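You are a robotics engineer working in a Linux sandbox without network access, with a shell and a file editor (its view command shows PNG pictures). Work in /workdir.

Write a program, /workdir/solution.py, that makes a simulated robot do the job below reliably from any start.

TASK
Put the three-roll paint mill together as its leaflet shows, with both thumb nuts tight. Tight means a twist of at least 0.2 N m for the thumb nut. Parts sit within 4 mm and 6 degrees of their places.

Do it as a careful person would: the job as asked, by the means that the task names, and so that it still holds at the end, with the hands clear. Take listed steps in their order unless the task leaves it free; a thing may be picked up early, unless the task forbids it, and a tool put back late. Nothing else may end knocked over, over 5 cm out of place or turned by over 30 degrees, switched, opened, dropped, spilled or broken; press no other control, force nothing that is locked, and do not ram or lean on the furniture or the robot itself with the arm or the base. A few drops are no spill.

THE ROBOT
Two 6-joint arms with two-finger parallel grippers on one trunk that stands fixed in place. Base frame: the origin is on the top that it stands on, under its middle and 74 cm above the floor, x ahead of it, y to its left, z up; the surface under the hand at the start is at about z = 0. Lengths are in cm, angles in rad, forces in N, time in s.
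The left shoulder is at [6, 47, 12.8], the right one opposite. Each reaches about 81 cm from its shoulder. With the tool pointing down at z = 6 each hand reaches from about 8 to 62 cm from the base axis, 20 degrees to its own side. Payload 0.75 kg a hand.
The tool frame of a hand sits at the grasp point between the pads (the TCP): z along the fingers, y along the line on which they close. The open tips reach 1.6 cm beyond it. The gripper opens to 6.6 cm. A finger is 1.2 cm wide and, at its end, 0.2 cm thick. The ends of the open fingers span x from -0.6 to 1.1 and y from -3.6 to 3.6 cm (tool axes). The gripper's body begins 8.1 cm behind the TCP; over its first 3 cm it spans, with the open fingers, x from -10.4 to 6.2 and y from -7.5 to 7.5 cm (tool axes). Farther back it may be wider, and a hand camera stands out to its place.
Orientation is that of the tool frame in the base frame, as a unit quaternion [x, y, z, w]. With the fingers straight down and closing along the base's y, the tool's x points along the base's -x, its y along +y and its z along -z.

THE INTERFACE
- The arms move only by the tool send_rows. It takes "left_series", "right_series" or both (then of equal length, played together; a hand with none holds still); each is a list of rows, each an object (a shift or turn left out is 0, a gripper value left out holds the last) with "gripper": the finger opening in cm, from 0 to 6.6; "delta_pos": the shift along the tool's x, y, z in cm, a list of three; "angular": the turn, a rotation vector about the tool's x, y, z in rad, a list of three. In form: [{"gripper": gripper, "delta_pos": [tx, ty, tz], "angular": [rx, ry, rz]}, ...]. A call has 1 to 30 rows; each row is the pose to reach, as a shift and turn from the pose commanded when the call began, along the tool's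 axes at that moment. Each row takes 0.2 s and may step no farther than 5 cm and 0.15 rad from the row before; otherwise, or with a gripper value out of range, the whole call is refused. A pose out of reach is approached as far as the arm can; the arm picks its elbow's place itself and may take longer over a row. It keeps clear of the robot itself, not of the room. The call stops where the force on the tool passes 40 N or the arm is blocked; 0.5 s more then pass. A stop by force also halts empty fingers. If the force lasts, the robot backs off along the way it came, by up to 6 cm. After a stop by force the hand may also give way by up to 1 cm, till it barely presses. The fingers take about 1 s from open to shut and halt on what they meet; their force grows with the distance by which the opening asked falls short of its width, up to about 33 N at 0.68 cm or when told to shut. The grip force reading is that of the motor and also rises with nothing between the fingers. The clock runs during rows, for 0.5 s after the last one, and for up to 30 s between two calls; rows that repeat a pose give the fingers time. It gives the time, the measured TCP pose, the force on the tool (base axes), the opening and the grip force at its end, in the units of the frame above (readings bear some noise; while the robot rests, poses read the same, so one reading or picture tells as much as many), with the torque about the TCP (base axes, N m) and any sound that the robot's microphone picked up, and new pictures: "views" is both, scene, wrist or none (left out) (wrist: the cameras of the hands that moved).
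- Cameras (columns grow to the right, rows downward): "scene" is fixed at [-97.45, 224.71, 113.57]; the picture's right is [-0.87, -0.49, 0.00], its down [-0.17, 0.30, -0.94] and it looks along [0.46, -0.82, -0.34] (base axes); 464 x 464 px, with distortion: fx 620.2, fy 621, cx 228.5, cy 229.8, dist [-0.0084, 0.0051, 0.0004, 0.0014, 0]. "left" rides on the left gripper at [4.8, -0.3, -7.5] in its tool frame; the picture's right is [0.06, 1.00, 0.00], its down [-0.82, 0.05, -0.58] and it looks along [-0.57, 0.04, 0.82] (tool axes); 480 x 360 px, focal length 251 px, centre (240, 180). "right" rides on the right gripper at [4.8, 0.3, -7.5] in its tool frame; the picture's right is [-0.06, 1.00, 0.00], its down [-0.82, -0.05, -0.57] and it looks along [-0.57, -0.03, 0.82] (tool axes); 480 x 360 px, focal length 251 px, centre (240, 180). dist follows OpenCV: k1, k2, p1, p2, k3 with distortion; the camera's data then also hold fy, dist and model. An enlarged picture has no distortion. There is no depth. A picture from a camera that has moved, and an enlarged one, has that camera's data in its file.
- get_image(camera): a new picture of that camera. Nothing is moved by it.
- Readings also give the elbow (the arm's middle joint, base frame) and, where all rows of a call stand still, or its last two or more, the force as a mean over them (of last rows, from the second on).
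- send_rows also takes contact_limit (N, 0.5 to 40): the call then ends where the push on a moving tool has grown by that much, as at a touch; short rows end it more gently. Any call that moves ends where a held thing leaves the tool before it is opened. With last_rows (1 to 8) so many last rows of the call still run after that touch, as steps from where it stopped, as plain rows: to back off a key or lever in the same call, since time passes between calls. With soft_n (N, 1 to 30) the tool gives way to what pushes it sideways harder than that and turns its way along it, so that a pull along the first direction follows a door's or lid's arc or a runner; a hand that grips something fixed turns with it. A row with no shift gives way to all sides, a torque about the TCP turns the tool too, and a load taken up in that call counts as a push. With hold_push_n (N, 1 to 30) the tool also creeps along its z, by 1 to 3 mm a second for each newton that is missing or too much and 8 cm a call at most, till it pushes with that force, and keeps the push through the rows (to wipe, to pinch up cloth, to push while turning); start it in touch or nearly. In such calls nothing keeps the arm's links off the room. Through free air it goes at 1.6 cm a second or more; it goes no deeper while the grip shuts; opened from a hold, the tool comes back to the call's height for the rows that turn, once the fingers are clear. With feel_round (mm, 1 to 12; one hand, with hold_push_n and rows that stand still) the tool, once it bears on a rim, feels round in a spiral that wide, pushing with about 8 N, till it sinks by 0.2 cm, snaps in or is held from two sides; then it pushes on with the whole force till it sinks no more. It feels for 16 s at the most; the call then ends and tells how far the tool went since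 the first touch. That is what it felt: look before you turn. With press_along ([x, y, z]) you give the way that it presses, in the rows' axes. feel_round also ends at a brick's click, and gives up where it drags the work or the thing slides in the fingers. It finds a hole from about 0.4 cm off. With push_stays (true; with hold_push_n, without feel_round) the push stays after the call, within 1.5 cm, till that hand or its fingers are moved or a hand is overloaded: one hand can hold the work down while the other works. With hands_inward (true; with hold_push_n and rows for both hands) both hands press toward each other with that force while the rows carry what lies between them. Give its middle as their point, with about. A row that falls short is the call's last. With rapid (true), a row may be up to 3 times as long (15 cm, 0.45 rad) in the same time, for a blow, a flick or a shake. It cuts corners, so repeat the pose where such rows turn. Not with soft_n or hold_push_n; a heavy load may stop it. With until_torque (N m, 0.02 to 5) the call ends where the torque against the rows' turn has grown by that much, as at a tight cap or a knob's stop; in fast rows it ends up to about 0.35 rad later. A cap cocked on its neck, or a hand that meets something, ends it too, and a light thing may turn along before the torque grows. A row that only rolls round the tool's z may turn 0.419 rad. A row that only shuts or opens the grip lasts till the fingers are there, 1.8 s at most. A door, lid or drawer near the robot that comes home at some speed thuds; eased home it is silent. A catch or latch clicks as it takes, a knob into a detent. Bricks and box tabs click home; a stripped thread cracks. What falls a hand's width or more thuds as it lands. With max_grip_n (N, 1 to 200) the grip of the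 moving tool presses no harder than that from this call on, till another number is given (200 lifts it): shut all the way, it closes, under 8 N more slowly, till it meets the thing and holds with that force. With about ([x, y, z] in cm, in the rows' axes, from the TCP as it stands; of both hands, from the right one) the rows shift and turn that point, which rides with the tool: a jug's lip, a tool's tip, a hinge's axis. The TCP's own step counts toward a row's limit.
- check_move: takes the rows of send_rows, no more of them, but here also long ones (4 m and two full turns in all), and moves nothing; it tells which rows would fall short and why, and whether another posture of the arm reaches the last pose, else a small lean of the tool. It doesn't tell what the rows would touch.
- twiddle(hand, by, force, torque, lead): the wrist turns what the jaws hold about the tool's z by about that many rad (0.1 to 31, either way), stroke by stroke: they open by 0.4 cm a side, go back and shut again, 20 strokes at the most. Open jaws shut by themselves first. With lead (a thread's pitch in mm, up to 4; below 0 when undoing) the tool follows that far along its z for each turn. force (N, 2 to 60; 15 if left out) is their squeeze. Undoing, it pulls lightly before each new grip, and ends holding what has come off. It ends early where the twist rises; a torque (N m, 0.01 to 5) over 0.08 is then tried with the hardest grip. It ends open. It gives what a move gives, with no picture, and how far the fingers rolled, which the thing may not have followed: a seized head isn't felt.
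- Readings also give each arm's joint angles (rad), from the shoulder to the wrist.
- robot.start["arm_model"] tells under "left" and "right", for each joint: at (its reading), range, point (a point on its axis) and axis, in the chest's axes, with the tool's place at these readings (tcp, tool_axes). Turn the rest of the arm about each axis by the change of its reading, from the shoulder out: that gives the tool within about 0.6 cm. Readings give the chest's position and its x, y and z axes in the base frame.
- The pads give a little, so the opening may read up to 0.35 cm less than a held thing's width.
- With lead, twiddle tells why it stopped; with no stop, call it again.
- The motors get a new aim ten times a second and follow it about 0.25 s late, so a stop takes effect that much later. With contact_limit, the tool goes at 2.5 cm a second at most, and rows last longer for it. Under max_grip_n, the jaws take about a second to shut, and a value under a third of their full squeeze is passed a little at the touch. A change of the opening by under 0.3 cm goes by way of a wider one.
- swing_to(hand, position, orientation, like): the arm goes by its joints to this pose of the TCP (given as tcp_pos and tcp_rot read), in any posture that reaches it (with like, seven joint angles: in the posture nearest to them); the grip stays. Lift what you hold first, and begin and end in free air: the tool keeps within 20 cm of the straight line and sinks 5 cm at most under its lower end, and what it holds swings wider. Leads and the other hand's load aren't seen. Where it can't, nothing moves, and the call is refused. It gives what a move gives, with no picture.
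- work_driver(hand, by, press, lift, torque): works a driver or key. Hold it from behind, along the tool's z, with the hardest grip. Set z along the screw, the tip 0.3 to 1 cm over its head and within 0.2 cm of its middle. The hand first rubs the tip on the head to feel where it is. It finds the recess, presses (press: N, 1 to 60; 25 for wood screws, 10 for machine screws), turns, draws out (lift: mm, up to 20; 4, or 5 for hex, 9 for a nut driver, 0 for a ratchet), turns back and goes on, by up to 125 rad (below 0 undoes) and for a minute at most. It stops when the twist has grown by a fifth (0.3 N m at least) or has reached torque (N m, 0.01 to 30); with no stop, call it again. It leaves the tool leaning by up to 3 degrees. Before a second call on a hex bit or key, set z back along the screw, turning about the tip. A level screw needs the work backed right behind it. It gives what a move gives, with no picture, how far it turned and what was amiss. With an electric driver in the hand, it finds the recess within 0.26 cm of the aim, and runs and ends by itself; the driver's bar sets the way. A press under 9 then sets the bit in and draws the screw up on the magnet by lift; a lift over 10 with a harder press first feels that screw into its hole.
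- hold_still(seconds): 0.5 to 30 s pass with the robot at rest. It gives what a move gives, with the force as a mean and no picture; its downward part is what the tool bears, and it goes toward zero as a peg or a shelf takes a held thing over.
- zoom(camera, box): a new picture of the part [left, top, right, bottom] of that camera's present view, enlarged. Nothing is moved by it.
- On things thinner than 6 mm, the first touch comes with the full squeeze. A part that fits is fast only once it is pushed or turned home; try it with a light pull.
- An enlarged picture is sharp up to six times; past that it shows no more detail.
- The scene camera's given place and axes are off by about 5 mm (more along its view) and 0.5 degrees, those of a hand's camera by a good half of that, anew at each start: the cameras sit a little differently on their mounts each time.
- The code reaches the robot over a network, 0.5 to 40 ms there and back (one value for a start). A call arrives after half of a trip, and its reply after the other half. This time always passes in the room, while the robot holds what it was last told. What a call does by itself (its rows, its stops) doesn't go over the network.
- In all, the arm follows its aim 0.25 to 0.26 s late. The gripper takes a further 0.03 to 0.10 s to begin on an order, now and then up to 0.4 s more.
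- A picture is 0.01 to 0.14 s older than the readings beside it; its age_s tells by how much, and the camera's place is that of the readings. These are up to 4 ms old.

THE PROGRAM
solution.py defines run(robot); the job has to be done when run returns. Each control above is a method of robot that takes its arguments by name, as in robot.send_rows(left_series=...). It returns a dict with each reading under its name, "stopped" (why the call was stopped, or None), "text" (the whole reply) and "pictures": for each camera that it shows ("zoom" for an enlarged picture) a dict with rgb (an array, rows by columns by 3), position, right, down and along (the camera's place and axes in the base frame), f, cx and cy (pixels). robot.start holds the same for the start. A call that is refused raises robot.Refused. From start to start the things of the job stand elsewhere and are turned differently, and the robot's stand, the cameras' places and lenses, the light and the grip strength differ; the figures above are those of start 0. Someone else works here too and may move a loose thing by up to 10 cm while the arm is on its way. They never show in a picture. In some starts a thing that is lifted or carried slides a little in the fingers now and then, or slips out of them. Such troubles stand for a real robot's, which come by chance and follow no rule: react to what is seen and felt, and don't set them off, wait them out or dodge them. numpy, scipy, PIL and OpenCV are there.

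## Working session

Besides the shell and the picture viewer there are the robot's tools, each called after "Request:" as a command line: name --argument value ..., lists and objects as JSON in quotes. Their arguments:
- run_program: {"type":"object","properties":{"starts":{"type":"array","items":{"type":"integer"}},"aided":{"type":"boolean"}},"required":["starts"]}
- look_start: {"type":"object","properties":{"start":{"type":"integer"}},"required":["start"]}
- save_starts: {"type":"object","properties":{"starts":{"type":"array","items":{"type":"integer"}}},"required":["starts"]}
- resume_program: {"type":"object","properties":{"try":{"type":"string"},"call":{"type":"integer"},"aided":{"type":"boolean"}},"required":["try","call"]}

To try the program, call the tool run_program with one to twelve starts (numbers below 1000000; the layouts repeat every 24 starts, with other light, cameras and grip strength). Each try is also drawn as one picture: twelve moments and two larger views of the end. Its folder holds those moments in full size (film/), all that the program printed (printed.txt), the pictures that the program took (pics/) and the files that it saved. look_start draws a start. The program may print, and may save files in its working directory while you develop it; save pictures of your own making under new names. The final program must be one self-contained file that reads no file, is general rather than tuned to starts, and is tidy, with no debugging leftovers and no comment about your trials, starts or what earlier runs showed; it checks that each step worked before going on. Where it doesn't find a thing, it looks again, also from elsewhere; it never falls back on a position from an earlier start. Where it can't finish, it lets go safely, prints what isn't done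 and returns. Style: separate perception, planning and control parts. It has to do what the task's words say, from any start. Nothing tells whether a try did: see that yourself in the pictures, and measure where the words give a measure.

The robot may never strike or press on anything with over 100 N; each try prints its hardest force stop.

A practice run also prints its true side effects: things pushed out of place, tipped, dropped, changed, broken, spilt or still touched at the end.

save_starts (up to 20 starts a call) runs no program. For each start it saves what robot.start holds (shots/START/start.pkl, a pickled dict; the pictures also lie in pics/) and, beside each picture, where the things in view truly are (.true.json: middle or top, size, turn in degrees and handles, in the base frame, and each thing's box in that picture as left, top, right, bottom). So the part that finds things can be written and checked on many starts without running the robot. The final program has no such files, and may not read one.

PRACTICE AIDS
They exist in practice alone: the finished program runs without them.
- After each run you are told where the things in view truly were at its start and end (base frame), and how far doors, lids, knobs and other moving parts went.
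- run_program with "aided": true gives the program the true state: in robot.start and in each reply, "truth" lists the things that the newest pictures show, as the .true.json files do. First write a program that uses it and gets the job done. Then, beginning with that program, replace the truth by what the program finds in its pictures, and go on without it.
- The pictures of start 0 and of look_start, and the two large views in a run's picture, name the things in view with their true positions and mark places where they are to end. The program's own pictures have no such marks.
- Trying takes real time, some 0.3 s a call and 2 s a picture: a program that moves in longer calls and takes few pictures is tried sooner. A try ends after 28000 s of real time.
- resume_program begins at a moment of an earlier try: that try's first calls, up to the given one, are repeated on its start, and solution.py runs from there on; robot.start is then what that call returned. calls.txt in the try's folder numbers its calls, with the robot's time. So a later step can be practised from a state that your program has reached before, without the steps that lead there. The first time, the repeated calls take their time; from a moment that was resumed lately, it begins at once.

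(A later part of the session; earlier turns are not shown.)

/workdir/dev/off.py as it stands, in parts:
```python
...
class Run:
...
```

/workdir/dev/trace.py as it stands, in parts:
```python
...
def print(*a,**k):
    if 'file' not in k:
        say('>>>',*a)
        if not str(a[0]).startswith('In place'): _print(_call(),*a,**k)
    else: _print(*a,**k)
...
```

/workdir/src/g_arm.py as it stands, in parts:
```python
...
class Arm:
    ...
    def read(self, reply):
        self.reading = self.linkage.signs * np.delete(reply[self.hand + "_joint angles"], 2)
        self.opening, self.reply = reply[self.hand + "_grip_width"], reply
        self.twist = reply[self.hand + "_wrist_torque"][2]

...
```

```bash
cd /workdir; cat src/h_eyes.py src/ia_nuts.py; cat dev/x_drop.py dev/trace.py dev/off.py dev/ck.sh
```

```text
# ======================================================================================
# Control: looking
# ======================================================================================

BENCH = ((0, 72), (-66, 42))


class Cell:
    """Both arms and what is known of the bench: moves that keep off things, and looks."""

    def __init__(self, robot):
        self.robot, self.calibration = robot, Calibration(robot.start, ("left", "right"))
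        self.world = World(self.calibration)
        self.left, self.right = self.arms = [Arm(robot, hand, self.calibration) for hand in ("left", "right")]
        self.left.other, self.right.other = self.right, self.left

    def room(self, arm, without=()):
        return Room(self.world, arm, load=arm.load_points(), without=without, beside=arm.other.joints)

    def go(self, arm, joints):
        route = plan_route(self.room(arm), arm.joints, joints)
        if route is None:
            raise Trouble("there is no free way for the %s arm" % arm.hand)
        arm.travel(route, 3.0 if arm.held else 4.5)

    def park(self, arm):
        if np.abs(arm.parking - arm.joints).max() > 0.15:
            self.go(arm, arm.parking)

    def visit(self, arm, point, distance, spin=0.0, lean=0.0):
        """Bring an arm's camera to look at a point.  Returns whether it can."""
        self.park(arm.other)
        joints = plan_viewpoint(self.room(arm), self.calibration.mount(arm.hand), np.array(point), distance, spin, lean)
        if joints is not None:
            self.go(arm, joints)
        return joints is not None

    def nearest_arm(self, point):
        return min(self.arms, key=lambda arm: np.linalg.norm(arm.linkage.shoulder - point))

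    def fit_fingers(self, arm):
        """Learn where the camera sits on its hand from the fingertips in its picture."""
        fingers = finger_shape(round(arm.opening, 1))
        sight = arm.look(apply(arm.tool, fingers.corners[fingers.corners[:, 2] > 0]), masked=False)

        def sighting(state):
            return inv(self.calibration.mount(arm.hand, state))

        guess, _, doubt = self.calibration.expect(sighting)
        fit = fit_shape(fingers, guess, doubt, sight.views, reaches=(14, 8, 4))
        if fit.score > 0.4:
            self.calibration.learn(sighting, fit)

    def fit_frame(self, arm, sight, least=0.45, seen_at=None):
        """Learn the arm's errors from a sight of the frame.  Returns whether the frame was seen."""
        def sighting(state):
            return inv(sight.camera(state)) @ self.calibration.frame(state)

        self.calibration.loosen(arm.hand, Calibration.DRIFT)
        guess, _, doubt = self.calibration.expect(sighting)
        others = sight.placed(self.world.scene([FRAME]) + arm.load_scene())
        if seen_at is None:
            fit = seek_shape(FRAME, guess, doubt, sight.views, others)
        else:
            fit = fit_shape(FRAME, guess, doubt, sight.views, others, inv(sight.camera()) @ seen_at)
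        if fit.score > least and fit.count > 55:
            self.calibration.learn(sighting, fit)
            return True
        return False

    def find_frame(self, arm):
        """Look for the frame, first in the middle of the bench."""
        for y, x, spin in itertools.product((-5, -20, 10), (32, 20), (0, 1.2)):
            point = apply(self.calibration.frame(), (0, 0, 0)) if self.world.frame_found else (x, y, 0)
            if self.visit(arm, point, 36, spin):
                sight = arm.look()
                finding = FRAME_PATTERN.search([sight], ((10, 56), (-35, 25)), self.world.robot)
                if finding:
                    if not self.world.frame_found:
                        self.calibration.place_frame(finding.place)
                    if self.fit_frame(arm, sight, seen_at=finding.place):
                        self.world.frame_found = True
                        return
        raise Trouble("the %s camera does not find the frame" % arm.hand)

    def calibrate(self, arm):
        """Look at the frame from several postures.  Returns the sights."""
        self.fit_fingers(arm)
        self.find_frame(arm)
        sights = []
        for spin, lean in ((0, 0), (1.6, 0.3), (-1.6, 0.3), (0.4, 0.55), (-0.8, -0.3), (2.4, 0), (0, 0.3)):
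            if len(sights) < 5 and self.visit(arm, apply(self.calibration.frame(), (0, 0, 5)), 27, spin, lean):
                sight = arm.look()
                if self.fit_frame(arm, sight):
                    sights.append(sight)
        if len(sights) < 3:
            raise Trouble("the %s camera does not make out the frame" % arm.hand)
        return sights

    def scan(self, spin=0.0):
        """Sights of the whole bench."""
        sights = []
        for row, y in enumerate((29, 10, -9, -28, -45)):
            for x in (-18, 2, 22)[::1 - 2 * (row % 2)]:
                point = apply(self.calibration.frame(), (x, y, 0))
                arm = self.nearest_arm(point)
                if self.visit(arm, point, 38, spin):
                    sights.append(arm.look())
        return sights

    def search(self, thing, sights, area, hints=(), count=6):
        """Look for a loose part in an area and note its place.  Returns whether it was found."""
        kind, world = thing.kind, self.world
        findings = [PATTERNS[kind].search(sights, area, world.scene([thing] + [POST] * (kind is CRANK)), hints, count)]
        if thing.handled and kind in FALLEN_PATTERNS:
            findings.append(FALLEN_PATTERNS[kind].search(sights, area, world.scene([thing]), hints, 8))
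        finding = max(filter(None, findings), default=None)
        if finding:
            thing.place = world.grounded(kind, finding.place)
            if finding.shape is CRANK_ON_POST:
                world.fixtures[POST] = finding.place
        return bool(finding)

    def survey(self, sights, handled=False):
        """Find the leaflet, the loose parts, the rack and the clutter anew, in sights of the whole bench."""
        world = self.world
        sights = [sight for arm in self.arms for sight in arm.balance([s for s in sights if s.hand == arm.hand])]
        world.things = [thing for thing in world.things if thing not in world.loose()]
        board = BOARD_PATTERN.search(sights, ((40, 85), BENCH[1]), world.scene([LEAFLET]), count=1)
        if board:
            world.fixtures[LEAFLET] = board.place
        for kind in PATTERNS:
            for _ in range(len(kind.seats) - sum(thing.kind is kind for thing in world.things)):
                thing = Thing(kind, None, handled)
                if self.search(thing, sights, BENCH):
                    world.things.append(thing)
        rack = RACK_PATTERN.search(sights, BENCH, world.scene([RACK]), count=2)
        if rack:
            world.fixtures[RACK] = rack.place
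        world.clutter = Clutter(sights, BENCH, world.scene())

    def refind(self, thing, sights, reach):
        """Look for a loose part round the place where it was, and in the seats that it may have fallen
        into from there.  Returns whether it was found."""
        kind, frame = thing.kind, self.calibration.frame()
        seats = [frame @ shifted(seat, left * unit(kind.way_in)) for seat in kind.seats for left in (0.1, 0.7)
                 if thing.handled and not self.world.seated_at(seat)]
        hints = [thing.place] + [seat for seat in seats if np.linalg.norm((seat - thing.place)[:2, 3]) < 5]
        return self.search(thing, sights, around(thing.centre, reach), hints, 3)

    def locate(self, arm, thing):
        """Take a nearer look at a loose part and its neighbours, and look round if it has been moved."""
        sights = []
        for distance, spin in ((24, 0), (24, 1.3), (36, -1.3), (36, 0.6)):
            if self.visit(arm, thing.centre, distance, spin):
                sights.append(arm.look(apply(thing.place, thing.kind.shape.corners)))
            if len(sights) > 1 and self.refind(thing, sights[-2:], 16):
                for other in self.world.loose():
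                    if other is not thing and np.linalg.norm(other.centre - thing.centre) < 16:
                        self.refind(other, sights[-2:], 14)
                return
        self.world.things.remove(thing)
        raise Trouble("the %s is not where it was" % thing.kind.name)
# ======================================================================================
# Control: the thumb nuts
# ======================================================================================

SWING = 2.62  # how far the wrist rolls to either side in a stroke
NUT_RUN = 0.9  # how far a nut runs down its stud
TIGHT, WRIST_FRICTION = 0.21, 0.07  # N m
ON_NUT = pose(rotation=DOWN) @ pose((-FINGER_MIDDLE, 0, -FINGERTIP))


class Fitter(Handler):
    """Also starts the nuts on their studs and tightens them."""

    def over_stud(self, seat, height, aside=(0, 0)):
        return self.calibration.frame() @ pose(seat[:3, 3] + (*aside, height))

    def stroke(self, arm, axis, hold, roll, **options):
        """Turn the hand, which is at `hold` in these axes, about their z till the wrist has this roll."""
        angles = np.linspace(arm.joints[5], roll, 2 + int(abs(roll - arm.joints[5]) / 0.12))[1:]
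        return arm.follow([plan_twist(arm.linkage, axis, hold, angle) for angle in angles], **options)

    def start_nut(self, arm, seat):
        """Press the held nut on its stud and turn it, till a light pull shows that the thread has taken."""
        for aside in [(0, 0), (0, 0.22), (0, -0.22), (0.22, 0), (-0.22, 0), (0, 0.42), (0, -0.42)]:
            self.stroke(arm, self.over_stud(seat, 2.2), inv(arm.in_hand), -SWING)
            self.review(arm, SLIDE / 4)
            hold = inv(arm.in_hand)
            arm.settle(arm.linkage.tool(plan_twist(arm.linkage, self.over_stud(seat, 1.4, aside), hold, -SWING)), 0.1)
            for height, roll in ((0.8, -SWING), (0.2, -SWING), (0.4, SWING)):
                self.stroke(arm, self.over_stud(seat, height, aside), hold, roll, pressing=True)
            low = arm.tool
            arm.line(shifted(low, 0.9 * Z), pressing=True)
            self.check_hold(arm)
            if arm.tool[2, 3] - low[2, 3] < 0.35:
                arm.line(low, pressing=True)
                return
        raise Trouble("the thumb nut does not take on its stud")

    def tighten(self, seat):
        """Run the nut on a stud down stroke by stroke, till it bears the twist asked for."""
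        arm = self.nearest_arm(self.over_stud(seat, 0)[:3, 3])
        self.park(arm.other)
        self.go(arm, plan_twist(arm.linkage, self.over_stud(seat, 5), ON_NUT, -SWING))
        self.fit_frame(arm, arm.look(), 0.3)
        start = arm.linkage.tool(plan_twist(arm.linkage, self.over_stud(seat, 0.8), ON_NUT, -SWING))
        arm.settle(shifted(start, 2.5 * Z), 0.2, opening=5.0)
        for _ in range(14):
            arm.settle(start, 0.2, 3)
            arm.grip(0)
            try:
                if not arm.holds(NUT_WIDTH):
                    raise Trouble("the fingers read %.1f cm, which is not the thumb nut" % arm.opening)
                ended = self.stroke(arm, self.over_stud(seat, 0.6), ON_NUT, SWING - 0.2, pressing=True, until_torque=0.15)
                tight = ended and self.tightness(arm) > TIGHT
            finally:
                arm.grip(5.0)
            if tight:
                self.withdraw(arm)
                return
            self.stroke(arm, self.over_stud(seat, 0.9), ON_NUT, -SWING)
        raise Trouble("the thumb nut does not get tight")

    def tightness(self, arm):
        """Turn on in small steps, till the nut is well past tight or the fingers have slid from one of
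        its flats to the next.  Returns the twist that it bore twice, less the wrist's friction."""
        twists = [0, 0]
        while twists[-2] < 1.5 * TIGHT and len(twists) < 18 and arm.joints[5] < SWING:
            arm.send([{"angular": [0, 0, 0.05]}] * 3)
            twists = sorted(twists + [arm.twist - WRIST_FRICTION])
        return twists[-2]
DROP=[COMB,NUT,HOPPER,CHUTE,CRANK]; DROPPED={}
_take=Handler.take
def take(c,thing,t):
    _take(c,thing,t); k=thing.kind; n=sum(x.kind is k and x.seat is not None for x in c.world.things)
    if k in DROP and (k,n) not in DROPPED:
        DROPPED[k,n]=1; arm=t.arm; room=c.room(arm)
        for _ in range(40):
            tool=shifted(arm.tool,np.r_[RNG.uniform(-3,3,2),RNG.uniform(0,7)])@pose(rotation=rot(np.r_[RNG.uniform(-0.7,0.7,2),RNG.uniform(-1,1)]))
            q=arm.linkage.solve(tool,0.05)
            if q is not None and room(q)>2: c.go(arm,q); break
        arm.grip(min(6.6,arm.width+1.5)); arm.send([{}]*6); arm.grip(0)
        say('DROPPED',k.name,'from',(arm.tool@arm.in_hand)[:3,3],'true',_t(k.name,arm.tool[:3,3]))
        c.check_hold(arm)
Handler.take=take
wrap_method(Handler,'set_down',lambda c,r,b,arm,p: say('  PUT',b.kind.name,'true',_t(b.kind.name,p[:3,3])),lambda c,arm,p: arm.held)
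Fitter.tighten=lambda c,seat: None
NUT_RUN=0.9
_sits=Handler.sits
Handler.sits=lambda c,th,above=0: _sits(c,th,0.9 if th.kind is NUT else above)
@recorded
def run(robot):
    global RNG
    START[0]=robot.start; RNG=np.random.default_rng(int(abs(robot.start['left_tcp_pos'][0]*100))+SEED); c=Job(robot); c.prepare()
    for kind in DROP:
        for seat in kind.seats:
            try: c.persist(c.fill,kind,seat); print('In place',kind.name)
            except Trouble as e:
                print('FAILED',kind.name)
                try: c.recover()
                except Trouble as e: print('stuck',e); return
                for t in c.world.loose(kind):
                    if t.handled: c.world.things.remove(t); break
                c.world.things.append(Thing(kind,c.calibration.frame()@seat)); c.world.things[-1].seat=seat
SEED=0
import sys
def _t(name,near=None):
    L=[t for t in LOG[-1][2].get('truth') or [] if t['name']==TRUE_NAMES[name]]
    if near is not None: L.sort(key=lambda t:np.linalg.norm(np.array(t['centre'])-near))
    return ('%s y%d t%d'%(L[0]['centre'],L[0]['yaw'],L[0]['tilt']) if L else '-')
def _call(): return len(LOG)-1+BASE[0]
BASE=[0]; OUT=open('trace.txt','w',buffering=1)
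def say(*a): print('%d'%_call(),*a,file=OUT)
_print=print
def print(*a,**k):
    if 'file' not in k:
        say('>>>',*a)
        if not str(a[0]).startswith('In place'): _print(_call(),*a,**k)
    else: _print(*a,**k)
def wrap_method(cls,name,after=None,before=None):
    f=getattr(cls,name)
    def g(self,*a,**k):
        b=before(self,*a,**k) if before else None
        r=f(self,*a,**k)
        if after: after(self,r,b,*a,**k)
        return r
    setattr(cls,name,g)
def yawof(k,p): return wrap(heading(p)-(np.pi/2 if k is not CRANK else -np.pi/2))/DEG
LAST=[None]
_seek=seek_shape
def seek_shape(shape,guess,cov,views,others=(),**kw):
    f=_seek(shape,guess,cov,views,others,**kw); LAST[0]=(shape,guess,f,others,f.place.copy()); return f
def lastfit(tag):
    shape,guess,f,others,pl=LAST[0]; d=to_step(inv(guess@pose(shape.centre))@pl@pose(shape.centre))
    names={k.shape:k.name for k in LEAFLET_ORDER}; names.update({FRAME:'frame',POST:'post',RACK:'rack'})
    note('fit',tag2=tag,shape=names.get(shape),guess=guess,place=pl,others=[(names[s],p) for s,p in others if s in names],**VIEW[0])
    return 's%.2f n%d d%s %s'%(f.score,f.count,d[:3],np.degrees(d[3:]).round(1))
VIEW=[None]
def _looked(arm,s,b,*a,**k):
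    s.call=len(LOG)-len(s.views); VIEW[0]=dict(call=s.call,nviews=len(s.views),gains=arm.gains,opening=arm.opening,mount=arm.calibration.mount(arm.hand),camera=s.camera())
wrap_method(Arm,'look',_looked)
def _sent(arm,r,b,*a,**k):
    if r: say('   STOP',arm.reply['stopped'][:60],arm.reply[arm.hand+'_wrist_force'])
    for key,v in arm.reply.items():
        if key not in START[0] and key not in ('truth','pictures') and 'allow a turn' not in key and 'mean' not in key and not key.startswith('stop'): say('   NOTE',key[:80],str(v)[:90])
wrap_method(Arm,'send',_sent)
wrap_method(Cell,'fit_frame',lambda c,r,b,arm,s,least=0.45,seen_at=None: least<0.4 and say('   frame',r,lastfit('frame')))
wrap_method(Cell,'survey',lambda c,r,b,*a,**k: say('SURVEY',len(c.world.fixtures),[(t.kind.name[:5],t.centre.round().tolist()) for t in c.world.loose()],c.calibration.state[:3]))
def _refind(c,r,b,th,sights,reach):
    if reach==16 or not r or gap(b,th.place)[0]>1.5: say('  refind' if reach==16 else '  neighbour',th.kind.name,r,MERIT[-2 if th.handled and th.kind in FALLEN_PATTERNS else -1:],th.centre,'y%d'%yawof(th.kind,th.place),'up',th.place[2,:3].round(1),'moved %.1f'%gap(b,th.place)[0],'true',_t(th.kind.name,th.centre))
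MERIT=[0]
wrap_method(Pattern,'search',lambda p,r,b,*a,**k: MERIT.append(round(float(r.merit),2) if r else 0))
wrap_method(Cell,'refind',_refind,lambda c,th,*a: th.place.copy())
wrap_method(Handler,'measure',lambda c,p,b,arm,th,d: say('   measure',lastfit('measure'),'a%.2f'%AGREE[0],*(['NONE','true',_t(th.kind.name,th.centre)] if p is None else [apply(p,th.kind.shape.centre),'y%d'%yawof(th.kind,p),'true',_t(th.kind.name,apply(p,th.kind.shape.centre))])))
AGREE=[0]; wrap_method(Sight,'agreement',lambda s,r,b,*a: AGREE.__setitem__(0,r[0]))
def _held(c,r,b,arm,d,swung=False):
    k=arm.held.kind; p=arm.tool@arm.in_hand; e=apply(p,k.shape.centre); say('   held',lastfit('held'),'w',arm.opening,e,'y%d'%yawof(k,p),'true',_t(k.name,e))
wrap_method(Handler,'fit_held',_held)
wrap_method(Handler,'take',None,lambda c,th,t: say('TAKE',th.kind.name,t.arm.hand,'slant %d'%(slant(th.place@t.grip.tool)/DEG),'at',apply(t.grip.tool,(0.4,0,1.6)),'open',t.opening,'cost %.1f'%t.cost,'out',np.array(t.way_out).round(1).tolist()))
wrap_method(Handler,'push_home',None,lambda c,arm,seat,short: say(' SEAT short %.1f'%short,arm.joints))
wrap_method(Arm,'settle',lambda arm,r,b,t,tol,*a,**k: gap(arm.tool,t)[0]>1.5*tol and say('    unsettled %.2f'%tol,(arm.tool-t)[:3,3],arm.joints))
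wrap_method(Handler,'set_down',None,lambda c,arm,p: say(' SET DOWN',p[:3,3],'up',p[2,:3].round(1),'slant %d'%(slant(p@inv(arm.in_hand))/DEG)))
wrap_method(Handler,'misfit',lambda c,r,b,*a: say('   misfit left %.2f across %.2f angle %.1f'%(r[0],r[1],r[2]/DEG)))
AIM=[None]
wrap_method(Handler,'feel_in',lambda *a: AIM.__setitem__(0,None),lambda c,arm,aim,*a: AIM.__setitem__(0,aim))
wrap_method(Job,'recover',None,lambda c: AIM.__setitem__(0,None))
wrap_method(Arm,'trace',lambda arm,r,b,poses,**k: AIM[0] is not None and say('    rub' if len(poses)>5 else '    push',(poses[-1]@arm.in_hand-AIM[0])[:3,3],'->',(arm.tool@arm.in_hand-AIM[0])[:3,3],arm.reply[arm.hand+'_wrist_force']))
wrap_method(Fitter,'stroke',lambda c,r,b,arm,axis,hold,roll,**k: k and say('   stroke h%.1f'%(axis[2,3]-COMB_TOP),'q6 %.2f'%arm.joints[5],(arm.tool@inv(hold)-axis)[:3,3],'w',arm.opening,'T',arm.twist,arm.reply[arm.hand+'_wrist_force']))
wrap_method(Fitter,'tightness',lambda c,r,b,arm: say('  tightness %.2f'%r,[(x[2][arm.hand+'_wrist_torque'][2],x[2][arm.hand+'_grip_width']) for x in LOG[b:]]),lambda c,arm: len(LOG))
def _ck(c,kind,seat=None):
    n=sum(t.seat is not None for t in c.world.things); w=c.world
    if any(a.held for a in c.arms) or (n,kind) in DONE: return
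    DONE.add((n,kind))
    pickle.dump(dict(start=START[0],state=c.calibration.state,cov=c.calibration.covariance,post=w.fixtures.get(POST),leaf=w.fixtures.get(LEAFLET),rack=w.fixtures.get(RACK),clutter=w.clutter.__dict__,
        things=[(t.kind.name,t.place,t.seat) for t in w.things],arms=[(a.slack,a.reply,a.gains) for a in c.arms],call=_call()),open(f'ck{n}{"" if kind else "c"}.pkl','wb'))
    say('CHECKPOINT',n,'call',_call())
Job.ATTEMPTS=4
DONE=set(); START=[None]
wrap_method(Job,'mount',None,_ck); wrap_method(Job,'clear_frame',None,lambda c:_ck(c,None))
def restore(robot,path):
    d=pickle.load(open('/workdir/runs/'+path+'.pkl','rb')); robot.start=START[0]=d['start']; c=Job(robot); BASE[0]=d['call']; w=c.world
    c.calibration.state,c.calibration.covariance=d['state'],d['cov']; w.frame_found=True; w.fixtures={s:p for s,p in ((POST,d['post']),(LEAFLET,d['leaf']),(RACK,d.get('rack'))) if p is not None}; w.clutter=Clutter.__new__(Clutter); w.clutter.__dict__=d['clutter']
    for n,p,s in d['things']:
        t=Thing([k for k in LEAFLET_ORDER if k.name==n][0],p); t.seat=s; w.things.append(t)
    for a,(sl,rep,g) in zip(c.arms,d['arms']): a.slack=sl; a.read(rep); a.gains=g
    return c
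_run=run
@recorded
def run(robot):
    START[0]=robot.start; _run(robot)
import glob,pickle,json,sys,os,time
for _f in sorted(glob.glob('/workdir/src/*.py'))+['/workdir/dev/rec.py']: exec(compile(open(_f).read(),_f,'exec'))
from PIL import Image
class Run:
    def __init__(s,name):
        s.dir=f"/workdir/runs/{name}"; s.log,s.notes=pickle.load(open(s.dir+'/log.pkl','rb'))
        s.files=sorted(glob.glob(s.dir+'/pics/*.png'),key=lambda f:int(os.path.basename(f).split('_')[0]))
        s.files=s.files[len(s.log[0][2]['pictures']):]
        s.index={}; k=0
        for i,(n,kw,r) in enumerate(s.log):
            if i==0: continue
            for c in sorted(r['pictures']): s.index[i,c]=s.files[k] if k<len(s.files) else None; k+=1
    def pic(s,i):
        c,p=list(s.log[i][2]['pictures'].items())[0]; return dict(p,rgb=np.array(Image.open(s.index[i,c]).convert('RGB')))
    def reply(s,i):
        r=dict(s.log[i][2]); r['pictures']={c:dict(p,rgb=np.array(Image.open(s.index[i,c] if i else f'{s.dir}/pics/000_{c}.png').convert('RGB'))) for c,p in r['pictures'].items()}; return r
    def truth(s,i,name): return [(t['centre'],t['yaw'],t['tilt']) for t in s.log[i][2].get('truth') or [] if name in t['name']]
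def draw(view,items,others=(),scale=1,rot180=True):
    im=np.clip(view.raw,0,255).astype(np.uint8)
    if scale!=1: im=cv2.resize(im,None,fx=scale,fy=scale,interpolation=cv2.INTER_CUBIC)
    for k,(shape,place) in enumerate(items):
        e=Edges(shape,place,view,list(others)+[x for j,x in enumerate(items) if j!=k])
        if not len(e): continue
        e.search(3)
        ok=((e.quality>0.3)&(np.abs(e.offsets)<1.3)).any(1)
        for p,o in zip(e.pixels,ok):
            cv2.circle(im,tuple(int(round(v)) for v in ((p+0.5)*scale-0.5)*8),8,(0,255,0) if o else (255,0,0),-1,cv2.LINE_AA,3)
    return np.ascontiguousarray(im[::-1,::-1]) if rot180 else im
def save(ims,cols,out='/tmp/m0.png',scale=1):
    h=max(i.shape[0] for i in ims); w=max(i.shape[1] for i in ims); rows=(len(ims)+cols-1)//cols
    M=np.zeros((rows*h,cols*w,3),np.uint8)
    for k,i in enumerate(ims): M[k//cols*h:k//cols*h+i.shape[0],k%cols*w:k%cols*w+i.shape[1]]=i
    if scale!=1: M=cv2.resize(M,None,fx=scale,fy=scale,interpolation=cv2.INTER_AREA)
    Image.fromarray(M).save(out)
def show(R,calls,cols=3,scale=1):
    ims=[]
    for i in calls:
        im=np.ascontiguousarray(R.pic(i)['rgb'][::-1,::-1]); cv2.putText(im,str(i),(5,20),0,0.7,(255,0,0),2); ims.append(im)
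    save(ims,cols,scale=scale)
KINDS={k.name:k for k in LEAFLET_ORDER}
class Fake: pass
def offline(path):
    d=pickle.load(open('/workdir/runs/'+path+'.pkl','rb')); robot=Fake(); robot.start=d['start']; c=Job(robot); w=c.world
    c.calibration.state,c.calibration.covariance=d['state'],d['cov']; w.frame_found=True; w.fixtures={s:p for s,p in ((POST,d['post']),(LEAFLET,d['leaf']),(RACK,d.get('rack'))) if p is not None}; w.clutter=Clutter.__new__(Clutter); w.clutter.__dict__=d['clutter']
    for n,p,s in d['things']:
        t=Thing(KINDS[n],p); t.seat=s; w.things.append(t)
    for a,(sl,rep,g) in zip(c.arms,d['arms']): a.slack=sl; a.read(rep); a.gains=g
    return c
def armat(R,c,i):
    hand=R.log[i][1]['camera']; arm=c.left if hand=='left' else c.right
    while hand+'_joint angles' not in R.log[i][2]: i-=1
    arm.read(R.log[i][2]); return arm
def fits(R,calls,tags=None,cols=3,base=0,scale=1):
    ims=[]; shapes={k.name:k.shape for k in LEAFLET_ORDER}; shapes.update(frame=FRAME,post=POST,rack=RACK)
    for c in calls:
        for i,t,n in R.notes:
            if t=='fit' and i+base==c and (tags is None or n['tag2'] in tags):
                v=View(R.pic(n['call']),n['gains'],(finger_shape(round(n['opening'],1)),inv(n['mount'])))
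                im=draw(v,[(shapes[n['shape']],n['place'])],[(shapes[a],p) for a,p in n['others']],scale=scale); cv2.putText(im,'%d %s'%(c,n['tag2']),(5,20),0,0.7,(255,255,0),2); ims.append(im)
    save(ims,cols)
def sight_at(R,c,i):
    arm=armat(R,c,i); F=(finger_shape(round(arm.opening,1)),inv(c.calibration.mount(arm.hand)))
    s=Sight(arm.hand,arm.reading,c.calibration,View(R.pic(i),arm.gains,F))
    if i+1<len(R.log) and R.log[i+1][0]=='zoom': s.views.append(View(R.pic(i+1),arm.gains,F))
    return s
#!/bin/bash
# dev/ck.sh RUN N [extra tails] : build a solution.py that goes on from a checkpoint
echo "CK='$1/ck$2'" > /workdir/dev/ckname.py; r=$1; n=$2; shift; shift
cd /workdir; python3 dev/build.py rec trace ckname res "$@"; grep "CHECKPOINT ${n%c} " runs/$r/trace.txt
```

```bash
cd /workdir; ls runs | tail -8; for s in 0 1 9 14; do echo "=== $s"; grep -E "DROPPED|TAKE|SET DOWN|PUT|>>>|STOP" runs/040_start$s/trace.txt | cut -c1-190 | grep -n "" | grep -iE -A14 "DROPPED crank" | head -40; done
```

```text
036_start5
037_start5
038_start10
039_start10
040_start0
040_start1
040_start14
040_start9
=== 0
49:805 DROPPED crank from [ 35.21 -37.4   15.89] true [36.1, -23.9, 1.0] y4 t86
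50:805 >>> Trouble: the fingers read 0.0 cm, which is not the crank
51:814 TAKE crank right slant 50 at [-0.15 -1.8  -4.43] open 2.44 cost 2.2 out [[0.0, 0.0, 8.0]]
52:823 >>> Trouble: the fingers met something on their way to the crank
53:836 TAKE crank right slant 47 at [-0.15 -1.8  -4.43] open 2.94 cost 2.9 out [[0.0, 0.0, 8.0]]
54:849 >>> Trouble: stopped in row 2 (right hand): the force on the tool passed its limit at 46 N (the readings are from after the stop)
55:862 TAKE crank right slant 34 at [-0.2  -1.85 -4.43] open 2.94 cost 2.0 out [[0.0, 0.0, 5.0]]
56:877 >>> Trouble: stopped in row 5 (right hand): the force on the tool passed its limit at 47 N (the readings are from after the stop)
57:877 >>> FAILED crank
58:884 >>> cpu 83
=== 1
57:885 DROPPED crank from [ 31.41 -36.31  14.67] true [29.1, -33.4, 1.0] y-94 t86
58:885 >>> Trouble: the fingers read 0.0 cm, which is not the crank
59:895 TAKE crank right slant 38 at [ 0.2  -1.85 -4.43] open 2.94 cost 1.6 out [[0.0, 0.0, 5.0]]
60:915 >>> Trouble: stopped in row 4 (right hand): the force on the tool passed its limit at 41 N (the readings are from after the stop)
61:918 >>> Trouble: stopped in row 2 (right hand): the force on the tool passed its limit at 51 N (the readings are from after the stop)
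62:920 >>> Trouble: stopped in row 3 (right hand): the force on the tool passed its limit at 42 N (the readings are from after the stop)
63:920 >>> FAILED crank
64:922 >>> stuck stopped in row 3 (right hand): the force on the tool passed its limit at 40 N (the readings are from after the stop)
65:922 >>> cpu 90
=== 9
49:752 DROPPED crank from [ 32.64 -35.61  17.75] true [26.2, -39.4, 1.0] y-38 t86
50:752 >>> Trouble: the fingers read 0.0 cm, which is not the crank
51:762 TAKE crank right slant 3 at [-0.25 -2.   -4.43] open 2.94 cost 0.2 out [[0.0, 0.0, 5.0]]
52:783  SET DOWN [  9.95 -19.66   1.1 ] up [1.  0.  0.1] slant 3
53:797   PUT crank true [12.7, -21.9, 1.0] y1 t86
54:804 TAKE crank right slant 33 at [-0.2  -1.85 -4.43] open 2.94 cost 1.5 out [[0.0, 0.0, 5.0]]
55:819 >>> Trouble: stopped in row 2 (right hand): the force on the tool passed its limit at 48 N (the readings are from after the stop)
56:829 TAKE crank right slant 34 at [-0.2  -1.85 -4.43] open 2.94 cost 2.6 out [[0.0, 0.0, 5.0]]
57:847 >>> Trouble: stopped in row 2 (right hand): the force on the tool passed its limit at 42 N (the readings are from after the stop)
58:857 TAKE crank right slant 36 at [-0.2  -1.85 -4.43] open 2.44 cost 3.9 out [[0.0, 0.0, 5.0]]
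59:876 >>> Trouble: stopped in row 2 (right hand): the force on the tool passed its limit at 44 N (the readings are from after the stop)
60:876 >>> FAILED crank
61:880 >>> cpu 87
=== 14
```

```bash
cd /workdir; awk '$1>=885' runs/040_start1/trace.txt | cut -c1-220; echo; awk '$1>=797 && $1<=830' runs/040_start9/trace.txt | cut -c1-220; sed -n '/^def crank_shape/,/^$/p;/^def comb_shape/,/^$/p;/^def finger_shape/,/^$/p;/^def hand_points/,/^$/p' src/c_models.py; grep -n "HAND_BODY" -A3 src/c_models.py | head
```

```text
885 DROPPED crank from [ 31.41 -36.31  14.67] true [29.1, -33.4, 1.0] y-94 t86
885 >>> Trouble: the fingers read 0.0 cm, which is not the crank
895   refind crank True [0, 0.56] [ 27.83 -33.12   1.  ] y-179 up [-1.   0.   0.1] moved 8.7 true [29.1, -33.4, 1.0] y-94 t86
895    misfit left 18.05 across 13.18 angle 115.1
895 TAKE crank right slant 38 at [ 0.2  -1.85 -4.43] open 2.94 cost 1.6 out [[0.0, 0.0, 5.0]]
900    measure s0.54 n412 d[0.05 0.07 0.23] [ 0.4 -1.5 -2.8] a0.77 [ 27.78 -32.88   0.97] y155 true [29.1, -33.4, 1.0] y-94 t86
905     unsettled 0.20 [ 0.16 -0.28 -0.03] [ 0.22  0.25  2.02  0.27  1.44 -2.98]
907    measure s0.48 n343 d[-0.01 -0.08 -0.02] [ 0.8 -0.4  0. ] a0.60 [ 27.85 -32.9    0.98] y156 true [29.1, -33.4, 1.0] y-94 t86
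914     unsettled 0.15 [ 0.31 -0.03  0.04] [ 0.23  0.26  2.07  0.3   1.39 -2.98]
915 >>> Trouble: stopped in row 4 (right hand): the force on the tool passed its limit at 41 N (the readings are from after the stop)
918 >>> Trouble: stopped in row 2 (right hand): the force on the tool passed its limit at 51 N (the readings are from after the stop)
920 >>> Trouble: stopped in row 3 (right hand): the force on the tool passed its limit at 42 N (the readings are from after the stop)
920 >>> FAILED crank
922 >>> stuck stopped in row 3 (right hand): the force on the tool passed its limit at 40 N (the readings are from after the stop)
922 >>> cpu 90

797   PUT crank true [12.7, -21.9, 1.0] y1 t86
804   refind crank True [0, 0.63] [ 12.15 -21.92   1.07] y126 up [ 1.  -0.1  0.1] moved 0.3 true [12.7, -21.9, 1.0] y1 t86
804    misfit left 6.73 across 29.08 angle 84.0
804 TAKE crank right slant 33 at [-0.2  -1.85 -4.43] open 2.94 cost 1.5 out [[0.0, 0.0, 5.0]]
808    measure s0.50 n420 d[-0.33  0.38  0.13] [ 0.  1. -1.] a0.76 [ 11.97 -21.57   0.73] y116 true [12.7, -21.9, 1.0] y1 t86
812    measure s0.51 n384 d[ 0.05 -0.01 -0.01] [-0.7 -0.6 -0.1] a0.58 [ 11.99 -21.58   0.78] y118 true [12.7, -21.9, 1.0] y1 t86
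819 >>> Trouble: stopped in row 2 (right hand): the force on the tool passed its limit at 48 N (the readings are from after the stop)
829   refind crank True [0, 0.64] [ 12.14 -21.92   1.16] y117 up [ 1.  -0.1  0.1] moved 0.6 true [12.7, -21.9, 1.0] y1 t86
829    misfit left 6.74 across 29.07 angle 81.9
829 TAKE crank right slant 34 at [-0.2  -1.85 -4.43] open 2.94 cost 2.6 out [[0.0, 0.0, 5.0]]
def comb_shape():
    return Shape([box((-5.6, 5.6), (-0.8, 0.8), (1.84, 2.6), BLUE),
                  Cylinder(2, 2.6, 3.66, 0.3, STEEL, (PIN_X, 0, 0), 2.0),
                  Cylinder(2, 2.6, 2.61, 0.48, HOLE, (STUD_X, 0, 0), 2.0)]
                 + [box((x - 0.555, x + 0.555), (-0.795, 0.795), (0, 1.84), BRASS) for x in (-PITCH, 0, PITCH)])

def crank_shape():
    """The origin is in the hub's inner face; y points toward the mill and the arm hangs down."""
    return Shape([Cylinder(1, -2.0, 0, 1.1, BLUE), box((-0.6, 0.6), (-0.88, -0.21), (-4.97, -0.9), BLUE),
                  Cylinder(1, -4.7, -0.88, 0.77, WOOD, (0, 0, -4.43), 0.4),
                  box((-0.56, 0.56), (-2.01, 0.01), (-0.56, 0.56), HOLE, 0.5)])

def finger_shape(opening):
    solids = []
    for side in (-1, 1):
        rings = [[(x, side * (opening / 2 + y), z) for x in (x0, x1) for y in (y0, y1)]
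                 for z, x0, x1, y0, y1 in FINGER_SECTIONS]
        solids += [Polyhedron(a + b, BLACK, trust=float(a is rings[0])) for a, b in itertools.pairwise(rings)]
    return Shape(solids)

def hand_points(opening):
    """Points on the fingers and the gripper's body, for collision checks.  The fingers' shape is
    generous, for masking them in pictures; they are a tenth slimmer."""
    fingers = finger_shape(opening)
    fine, coarse = fingers.wire(0.45), fingers.wire(1.2)
    points = np.vstack([fine[fine[:, 2] > -2], coarse[coarse[:, 2] <= -2]])
    points[:, 1] = 0.9 * points[:, 1] + 0.05 * opening * np.sign(points[:, 1])
    return np.vstack([points, HAND_BODY.wire(2.0)])
97:HAND_BODY = Shape([box((-2.4, 3.3), (-7.6, 7.6), (-10, -7.2), BLACK), box((3.3, 6.2), (-1.3, 1.3), (-9.6, -7.3), BLACK),
98-                   box((-10.5, -3), (-2.8, 2.8), (-14.2, -9.2), BLACK), box((-3.2, 3), (-3, 3), (-20, -10), BLACK)])
99-
100-
--
119:    return np.vstack([points, HAND_BODY.wire(2.0)])
```

```bash
cd /workdir; cat dev/v.py dev/f.py; cat runs/040_start14/trace.txt | cut -c1-220 | tail -40
```

```text
exec(open('/workdir/dev/off.py').read())
R=Run(sys.argv[1]); calls=[int(a) for a in sys.argv[2:]]
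calls=[max(i for i,c in R.index if i<=k) for k in calls]
show(R,calls,cols=min(3,len(calls)))
exec(open('/workdir/dev/off.py').read())
R=Run(sys.argv[1]); base=int(open(R.dir+'/trace.txt').read().split()[0]) if 'SURVEY' not in open(R.dir+'/trace.txt').readline() else 0
fits(R,[int(a) for a in sys.argv[3:]],None if sys.argv[2]=='-' else sys.argv[2].split(','),base=base)
67 SURVEY 3 [('crank', [33.0, -34.0, 5.0]), ('two-g', [48.0, 14.0, 3.0]), ('brass', [18.0, 11.0, 2.0]), ('black', [33.0, 29.0, 2.0]), ('apron', [41.0, -39.0, 1.0]), ('hoppe', [7.0, -25.0, 2.0]), ('beari', [42.0, -22.0, 2
67 CHECKPOINT 0 call 67
73   refind bearing comb True [0.66] [ 42.36 -22.34   1.84] y-177 up [0. 0. 1.] moved 0.1 true [42.6, -22.7, 1.9] y-178 t0
73   neighbour crank False [0] [ 33.08 -33.53   5.18] y90 up [0. 0. 1.] moved 0.0 true [33.4, -34.0, 5.1] y90 t90
73    misfit left -7.77 across 25.86 angle 87.7
73 TAKE bearing comb right slant 0 at [-2.05  0.    1.87] open 3.6 cost 0.0 out [[0.0, 0.0, 5.0]]
77    measure s0.97 n459 d[-0.01  0.12  0.12] [ 0.2 -0.4 -0.1] a0.97 [ 42.48 -22.32   1.96] y-177 true [42.6, -22.7, 1.9] y-178 t0
80    measure s0.96 n474 d[ 0.01  0.02 -0.02] [ 0.  -0.2 -0. ] a0.98 [ 42.5  -22.33   1.94] y-177 true [42.6, -22.7, 1.9] y-178 t0
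90    held s0.94 n186 d[-0.11  0.09  0.03] [ 0.3  0.7 -0.3] w 1.54 [ 42.22 -22.34   6.55] y-177 true [42.4, -22.8, 6.5] y-178 t1
92    NOTE heard thud
94 DROPPED bearing comb from [ 40.49 -24.67   9.91] true [45.4, -24.0, 0.8] y2 t90
94 >>> Trouble: the fingers read 0.0 cm, which is not the bearing comb
103   refind bearing comb True [0, 0.68] [ 45.18 -23.58   0.84] y-177 up [-0. -1.  0.] moved 3.1 true [45.4, -24.0, 0.8] y2 t90
103   neighbour thumb nut True [0.92] [ 54.53 -23.38   0.78] y-90 up [0. 0. 1.] moved 6.6 true [54.7, -23.8, 0.8] y95 t0
103    misfit left -8.77 across 28.11 angle 117.9
103 TAKE bearing comb right slant 34 at [ 0.   -0.38  0.6 ] open 2.51 cost 0.8 out [[0.0, 0.0, 5.0]]
107    measure s0.86 n991 d[-0.12 -0.47 -0.29] [-0.8 -0.5  0.1] a0.91 [ 44.87 -23.48   1.3 ] y-176 true [45.4, -24.0, 0.8] y2 t90
111    measure s0.86 n1064 d[ 0.02  0.04 -0.07] [ 0.  -0.  -0.1] a0.92 [ 44.8  -23.5    1.26] y-176 true [45.4, -24.0, 0.8] y2 t90
119    held s0.77 n445 d[-0.1  -0.05 -0.05] [0.5 0.4 0.1] w 1.1 [ 44.68 -23.58   5.76] y-177 true [45.3, -24.0, 5.3] y55 t90
119  SET DOWN [10.    0.    0.19] up [ 0.  -0.2  1. ] slant 39
122    held s0.92 n444 d[ 0.01  0.12 -0.05] [-3.7  0.1  0.1] w 1.1 [9.58 0.67 8.2 ] y0 true [10.1, 0.9, 8.1] y0 t21
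123 >>> Trouble: stopped in row 4 (right hand): the force on the tool passed its limit at 55 N (the readings are from after the stop)
124  SET DOWN [10.   0.   0.2] up [-0.  -0.2  1. ] slant 43
126    held s0.91 n449 d[ 0. -0.  0.] [-0.  0.  0.] w 1.1 [9.53 0.7  9.44] y1 true [10.1, 0.8, 9.3] y0 t17
127 >>> Trouble: stopped in row 3 (right hand): the force on the tool passed its limit at 48 N (the readings are from after the stop)
128  SET DOWN [10.   0.   0.2] up [-0.  -0.2  1. ] slant 43
130    held s0.90 n451 d[ 0. -0.  0.] [0. 0. 0.] w 1.1 [9.59 0.67 9.59] y0 true [10.1, 0.8, 9.5] y0 t17
131 >>> Trouble: stopped in row 3 (right hand): the force on the tool passed its limit at 52 N (the readings are from after the stop)
131 >>> FAILED bearing comb
132  SET DOWN [10.   0.   0.2] up [-0.  -0.2  1. ] slant 43
134    held s0.90 n454 d[ 0.  0. -0.] [-0.  0.  0.] w 1.1 [9.53 0.65 9.55] y1 true [10.1, 0.8, 9.5] y0 t17
135 >>> stuck stopped in row 3 (right hand): the force on the tool passed its limit at 54 N (the readings are from after the stop)
135 >>> cpu 35
```

```bash
cd /workdir; cat > /tmp/a.py <<'E'
exec(open('/workdir/dev/off.py').read())
def dump(run,calls):
    R=Run(run)
    for i in calls:
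        n,kw,r=R.log[i]
        h=[h for h in('left','right') if h+'_series' in kw]
        if not h: print(i,n); continue
        h=h[0]; print(i,h,len(kw[h+'_series']),'last',np.round(kw[h+'_series'][-1].get('delta_pos',[0]),2),np.round(kw[h+'_series'][-1].get('angular',[0]),2),'pos',r[h+'_tcp_pos'],'q',r[h+'_joint angles'],'elb',r[h+'_elbow'],'F',r[h+'_wrist_force'],'T',r[h+'_wrist_torque'],(r['stopped'] or '')[:150])
dump(sys.argv[1],range(int(sys.argv[2]),int(sys.argv[3])+1))
E
cp /tmp/a.py dev/d.py; python3 dev/d.py 040_start14 120 127; python3 dev/d.py 040_start9 813 821; python3 dev/d.py 040_start1 908 918; ls runs/040_start14 runs/040_start14/film
```

```text
120 right 20 last [-17.37 -24.32  -1.97] [ 0.53 -0.18  1.89] pos [30.26, -0.45, 17.81] q [0.927, 0.536, 0.0, 1.026, 0.442, 1.511, -0.241] elb [18.3, -30.69, 35.6] F [7.9, 10.6, -0.4] T [-0.05, -0.1, 0.09] 
121 right 14 last [ 9.98  9.59 17.38] [0.11 0.52 1.24] pos [12.2, 0.6, 7.22] q [1.21, 0.635, 0.0, 1.279, 0.59, 1.496, 1.038] elb [14.0, -25.88, 33.4] F [-3.2, -2.3, 15.0] T [0.14, -2.83, 0.2] 
122 get_image
123 right 5 last [-2.51 -1.12  3.94] [0.02 0.12 0.03] pos [12.19, 0.82, 7.43] q [1.203, 0.63, 0.0, 1.285, 0.611, 1.484, 1.03] elb [14.1, -25.98, 33.51] F [-0.3, -0.8, -0.6] T [-0.01, -0.09, 0.06] stopped in row 4 (right hand): the force on the tool passed its limit at 55 N (the readings are from after the stop); the commanded pose is now the me
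124 left 3 last [0] [0] pos [34.21, 46.86, 31.76] q [0.0, -0.222, 0.0, 1.51, 0.007, 1.845, -0.009] elb [5.19, 46.98, 43.39] F [-0.3, 0.1, 0.0] T [0.03, 0.01, 0.02] 
125 right 5 last [-1.3  -1.37  1.91] [0.05 0.11 0.05] pos [12.1, 0.58, 8.28] q [1.189, 0.63, 0.0, 1.279, 0.654, 1.522, 0.998] elb [14.4, -26.1, 33.5] F [-4.3, -4.6, 24.0] T [0.0, -4.49, 0.33] 
126 get_image
127 right 5 last [-3.53 -1.14  4.22] [0.04 0.04 0.06] pos [12.07, 0.71, 8.32] q [1.187, 0.63, 0.0, 1.279, 0.658, 1.518, 1.002] elb [14.4, -26.1, 33.5] F [0.4, 0.6, 0.1] T [-0.01, -0.28, -0.05] stopped in row 3 (right hand): the force on the tool passed its limit at 48 N (the readings are from after the stop); the commanded pose is now the me
813 right 2 last [ 0.03  0.03 -0.06] [ 0.02  0.   -0.01] pos [15.19, -23.71, 4.53] q [0.857, -0.335, 0.0, 2.728, 0.958, 0.532, -1.559] elb [3.19, -50.2, 43.12] F [4.9, 2.9, -1.9] T [0.0, 0.05, 0.08] 
814 right 4 last [0.33 0.23 1.94] [-0.01  0.01  0.01] pos [14.93, -22.93, 3.06] q [0.894, -0.25, 0.0, 2.731, 1.094, 0.475, -1.679] elb [5.02, -48.31, 43.3] F [2.5, -0.2, 3.4] T [-0.06, 0.05, 0.03] 
815 right 2 last [-0.01 -0.01  0.  ] [ 0. -0. -0.] pos [14.92, -22.95, 3.05] q [0.894, -0.25, 0.0, 2.731, 1.096, 0.475, -1.679] elb [5.02, -48.31, 43.3] F [1.2, -0.4, 3.1] T [-0.04, 0.07, 0.04] 
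816 right 5 last [-0.53 -0.23  1.78] [ 0.01 -0.01 -0.01] pos [14.84, -21.98, 1.78] q [0.935, -0.169, 0.0, 2.73, 1.281, 0.415, -1.84] elb [6.51, -46.3, 43.39] F [-4.9, -23.6, 24.1] T [-0.4, -0.19, -0.25] 
817 right 2 last [-0.01  0.08  0.01] [-0. -0. -0.] pos [14.82, -21.97, 1.78] q [0.932, -0.168, 0.0, 2.73, 1.286, 0.422, -1.852] elb [6.51, -46.3, 43.39] F [-4.3, -18.3, 17.3] T [-0.33, -0.32, -0.25] 
818 right 2 last [0.06 0.02 0.23] [-0.    0.01  0.  ] pos [14.87, -21.93, 1.78] q [0.935, -0.166, 0.0, 2.726, 1.269, 0.417, -1.822] elb [6.51, -46.3, 43.39] F [-6.0, -27.1, 25.2] T [-0.37, -0.31, -0.28] 
819 right 2 last [-0.05  0.15  0.19] [-0.01 -0.   -0.02] pos [14.79, -21.85, 1.79] q [0.937, -0.166, 0.0, 2.726, 1.276, 0.421, -1.834] elb [6.51, -46.3, 43.39] F [-0.7, 0.2, 1.8] T [-0.01, -0.15, 0.08] stopped in row 2 (right hand): the force on the tool passed its limit at 48 N (the readings are from after the stop); the commanded pose is now the me
820 left 3 last [0] [0] pos [33.79, 47.56, 31.77] q [-0.047, -0.244, 0.0, 1.532, 0.038, 1.829, -0.049] elb [4.51, 46.9, 43.41] F [-0.5, -0.1, 0.0] T [0.03, 0.0, -0.01] 
821 right 3 last [ 0.14 -0.04 -2.13] [ 0.   -0.    0.01] pos [15.12, -23.02, 3.43] q [0.887, -0.269, 0.0, 2.73, 1.07, 0.48, -1.651] elb [4.59, -48.69, 43.3] F [1.6, 5.0, -3.0] T [0.01, -0.1, -0.03] 
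908 right 2 last [-0.04  0.03  0.02] [ 0.02 -0.    0.01] pos [30.55, -36.48, 3.78] q [0.246, 0.255, 0.0, 2.026, 0.215, 1.382, -3.005] elb [18.89, -43.81, 40.29] F [8.5, -8.2, -11.6] T [-0.24, 0.19, -0.51] 
909 right 2 last [-0.01 -0.39  0.19] [-0.  0.  0.] pos [30.55, -36.45, 3.78] q [0.246, 0.255, 0.0, 2.026, 0.216, 1.382, -3.002] elb [18.9, -43.71, 40.31] F [11.1, -10.3, -6.3] T [0.07, 0.2, -0.44] 
910 right 5 last [-0.06 -0.12  2.37] [-0.   -0.02 -0.01] pos [30.1, -36.26, 2.64] q [0.246, 0.262, 0.0, 2.065, 0.237, 1.325, -3.012] elb [19.1, -43.69, 40.2] F [15.9, -14.0, 6.4] T [0.74, 0.51, -0.9] 
911 right 2 last [0.01 0.1  0.  ] [-0.    0.    0.01] pos [29.73, -36.05, 2.41] q [0.253, 0.267, 0.0, 2.072, 0.243, 1.323, -3.011] elb [19.2, -43.61, 40.2] F [14.0, -10.8, 5.3] T [0.69, 0.44, -0.87] 
912 right 2 last [-0.23 -0.07 -0.44] [-0.02  0.02 -0.01] pos [29.82, -36.12, 2.44] q [0.26, 0.262, 0.0, 2.07, 0.23, 1.318, -3.0] elb [19.09, -43.51, 40.19] F [19.7, -9.2, -3.0] T [0.55, 0.9, -0.81] 
913 right 2 last [-0.22  0.15  0.82] [-0.01 -0.03 -0.01] pos [29.82, -36.11, 2.42] q [0.26, 0.264, 0.0, 2.07, 0.23, 1.318, -3.0] elb [19.09, -43.51, 40.19] F [21.8, -10.4, 3.9] T [0.64, 1.03, -1.2] 
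914 right 2 last [-0.24  0.01  0.2 ] [-0.01 -0.01 -0.01] pos [29.83, -36.11, 2.42] q [0.26, 0.264, 0.0, 2.07, 0.229, 1.318, -3.0] elb [19.09, -43.51, 40.19] F [23.5, -10.5, 3.7] T [0.71, 0.98, -1.37] 
915 right 5 last [-0.33 -0.21  1.99] [-0.   -0.01 -0.01] pos [29.91, -36.25, 2.32] q [0.251, 0.25, 0.0, 2.087, 0.234, 1.29, -3.023] elb [18.8, -43.69, 40.42] F [-4.4, -2.7, 0.8] T [0.18, -0.1, -0.08] stopped in row 4 (right hand): the force on the tool passed its limit at 41 N (the readings are from after the stop); the commanded pose is now the me
916 left 3 last [0] [0] pos [34.07, 47.45, 31.53] q [-0.051, -0.232, 0.0, 1.529, 0.051, 1.831, -0.065] elb [4.89, 46.91, 43.4] F [-0.2, 1.0, 0.7] T [-0.01, -0.01, 0.02] 
917 right 3 last [ 0.25  0.17 -2.48] [0.   0.02 0.01] pos [29.86, -36.34, 2.63] q [0.265, 0.264, 0.0, 2.063, 0.209, 1.332, -2.99] elb [19.09, -43.52, 40.21] F [-15.5, 4.3, -34.5] T [-1.37, 0.72, 0.34] 
918 right 3 last [ 0.16  0.12 -1.99] [-0.  0.  0.] pos [29.88, -36.32, 2.52] q [0.269, 0.272, 0.0, 2.056, 0.204, 1.339, -2.985] elb [19.31, -43.29, 40.1] F [4.9, 2.3, -0.6] T [-0.05, 0.1, -0.02] stopped in row 2 (right hand): the force on the tool passed its limit at 51 N (the readings are from after the stop); the commanded pose is now the me
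runs/040_start14:
calls.txt
ck0.pkl
film
film.png
log.pkl
pics
printed.txt
solution.py
trace.txt

runs/040_start14/film:
00_0s.png
01_11s.png
02_34s.png
03_46s.png
04_61s.png
05_74s.png
06_96s.png
07_112s.png
08_152s.png
09_170s.png
10_201s.png
11_223s.png
```

View /workdir/runs/040_start14/film/11_223s.png

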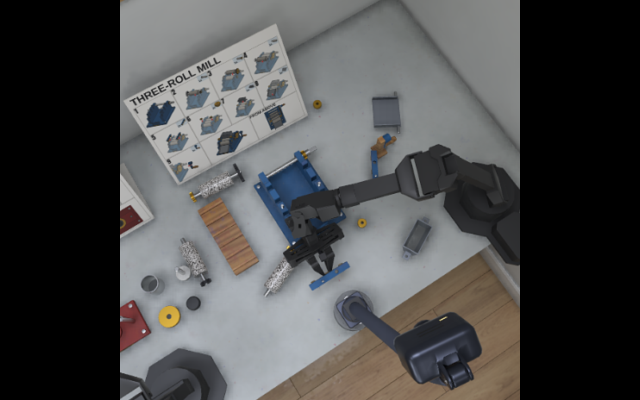

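```bash
cd /workdir; ls runs/040_start1/film | tail -1; python3 dev/v.py 040_start1 900 907; cp /tmp/m0.png /tmp/m1.png; python3 dev/v.py 040_start14 122 126
```

```text
11_1274s.png
```

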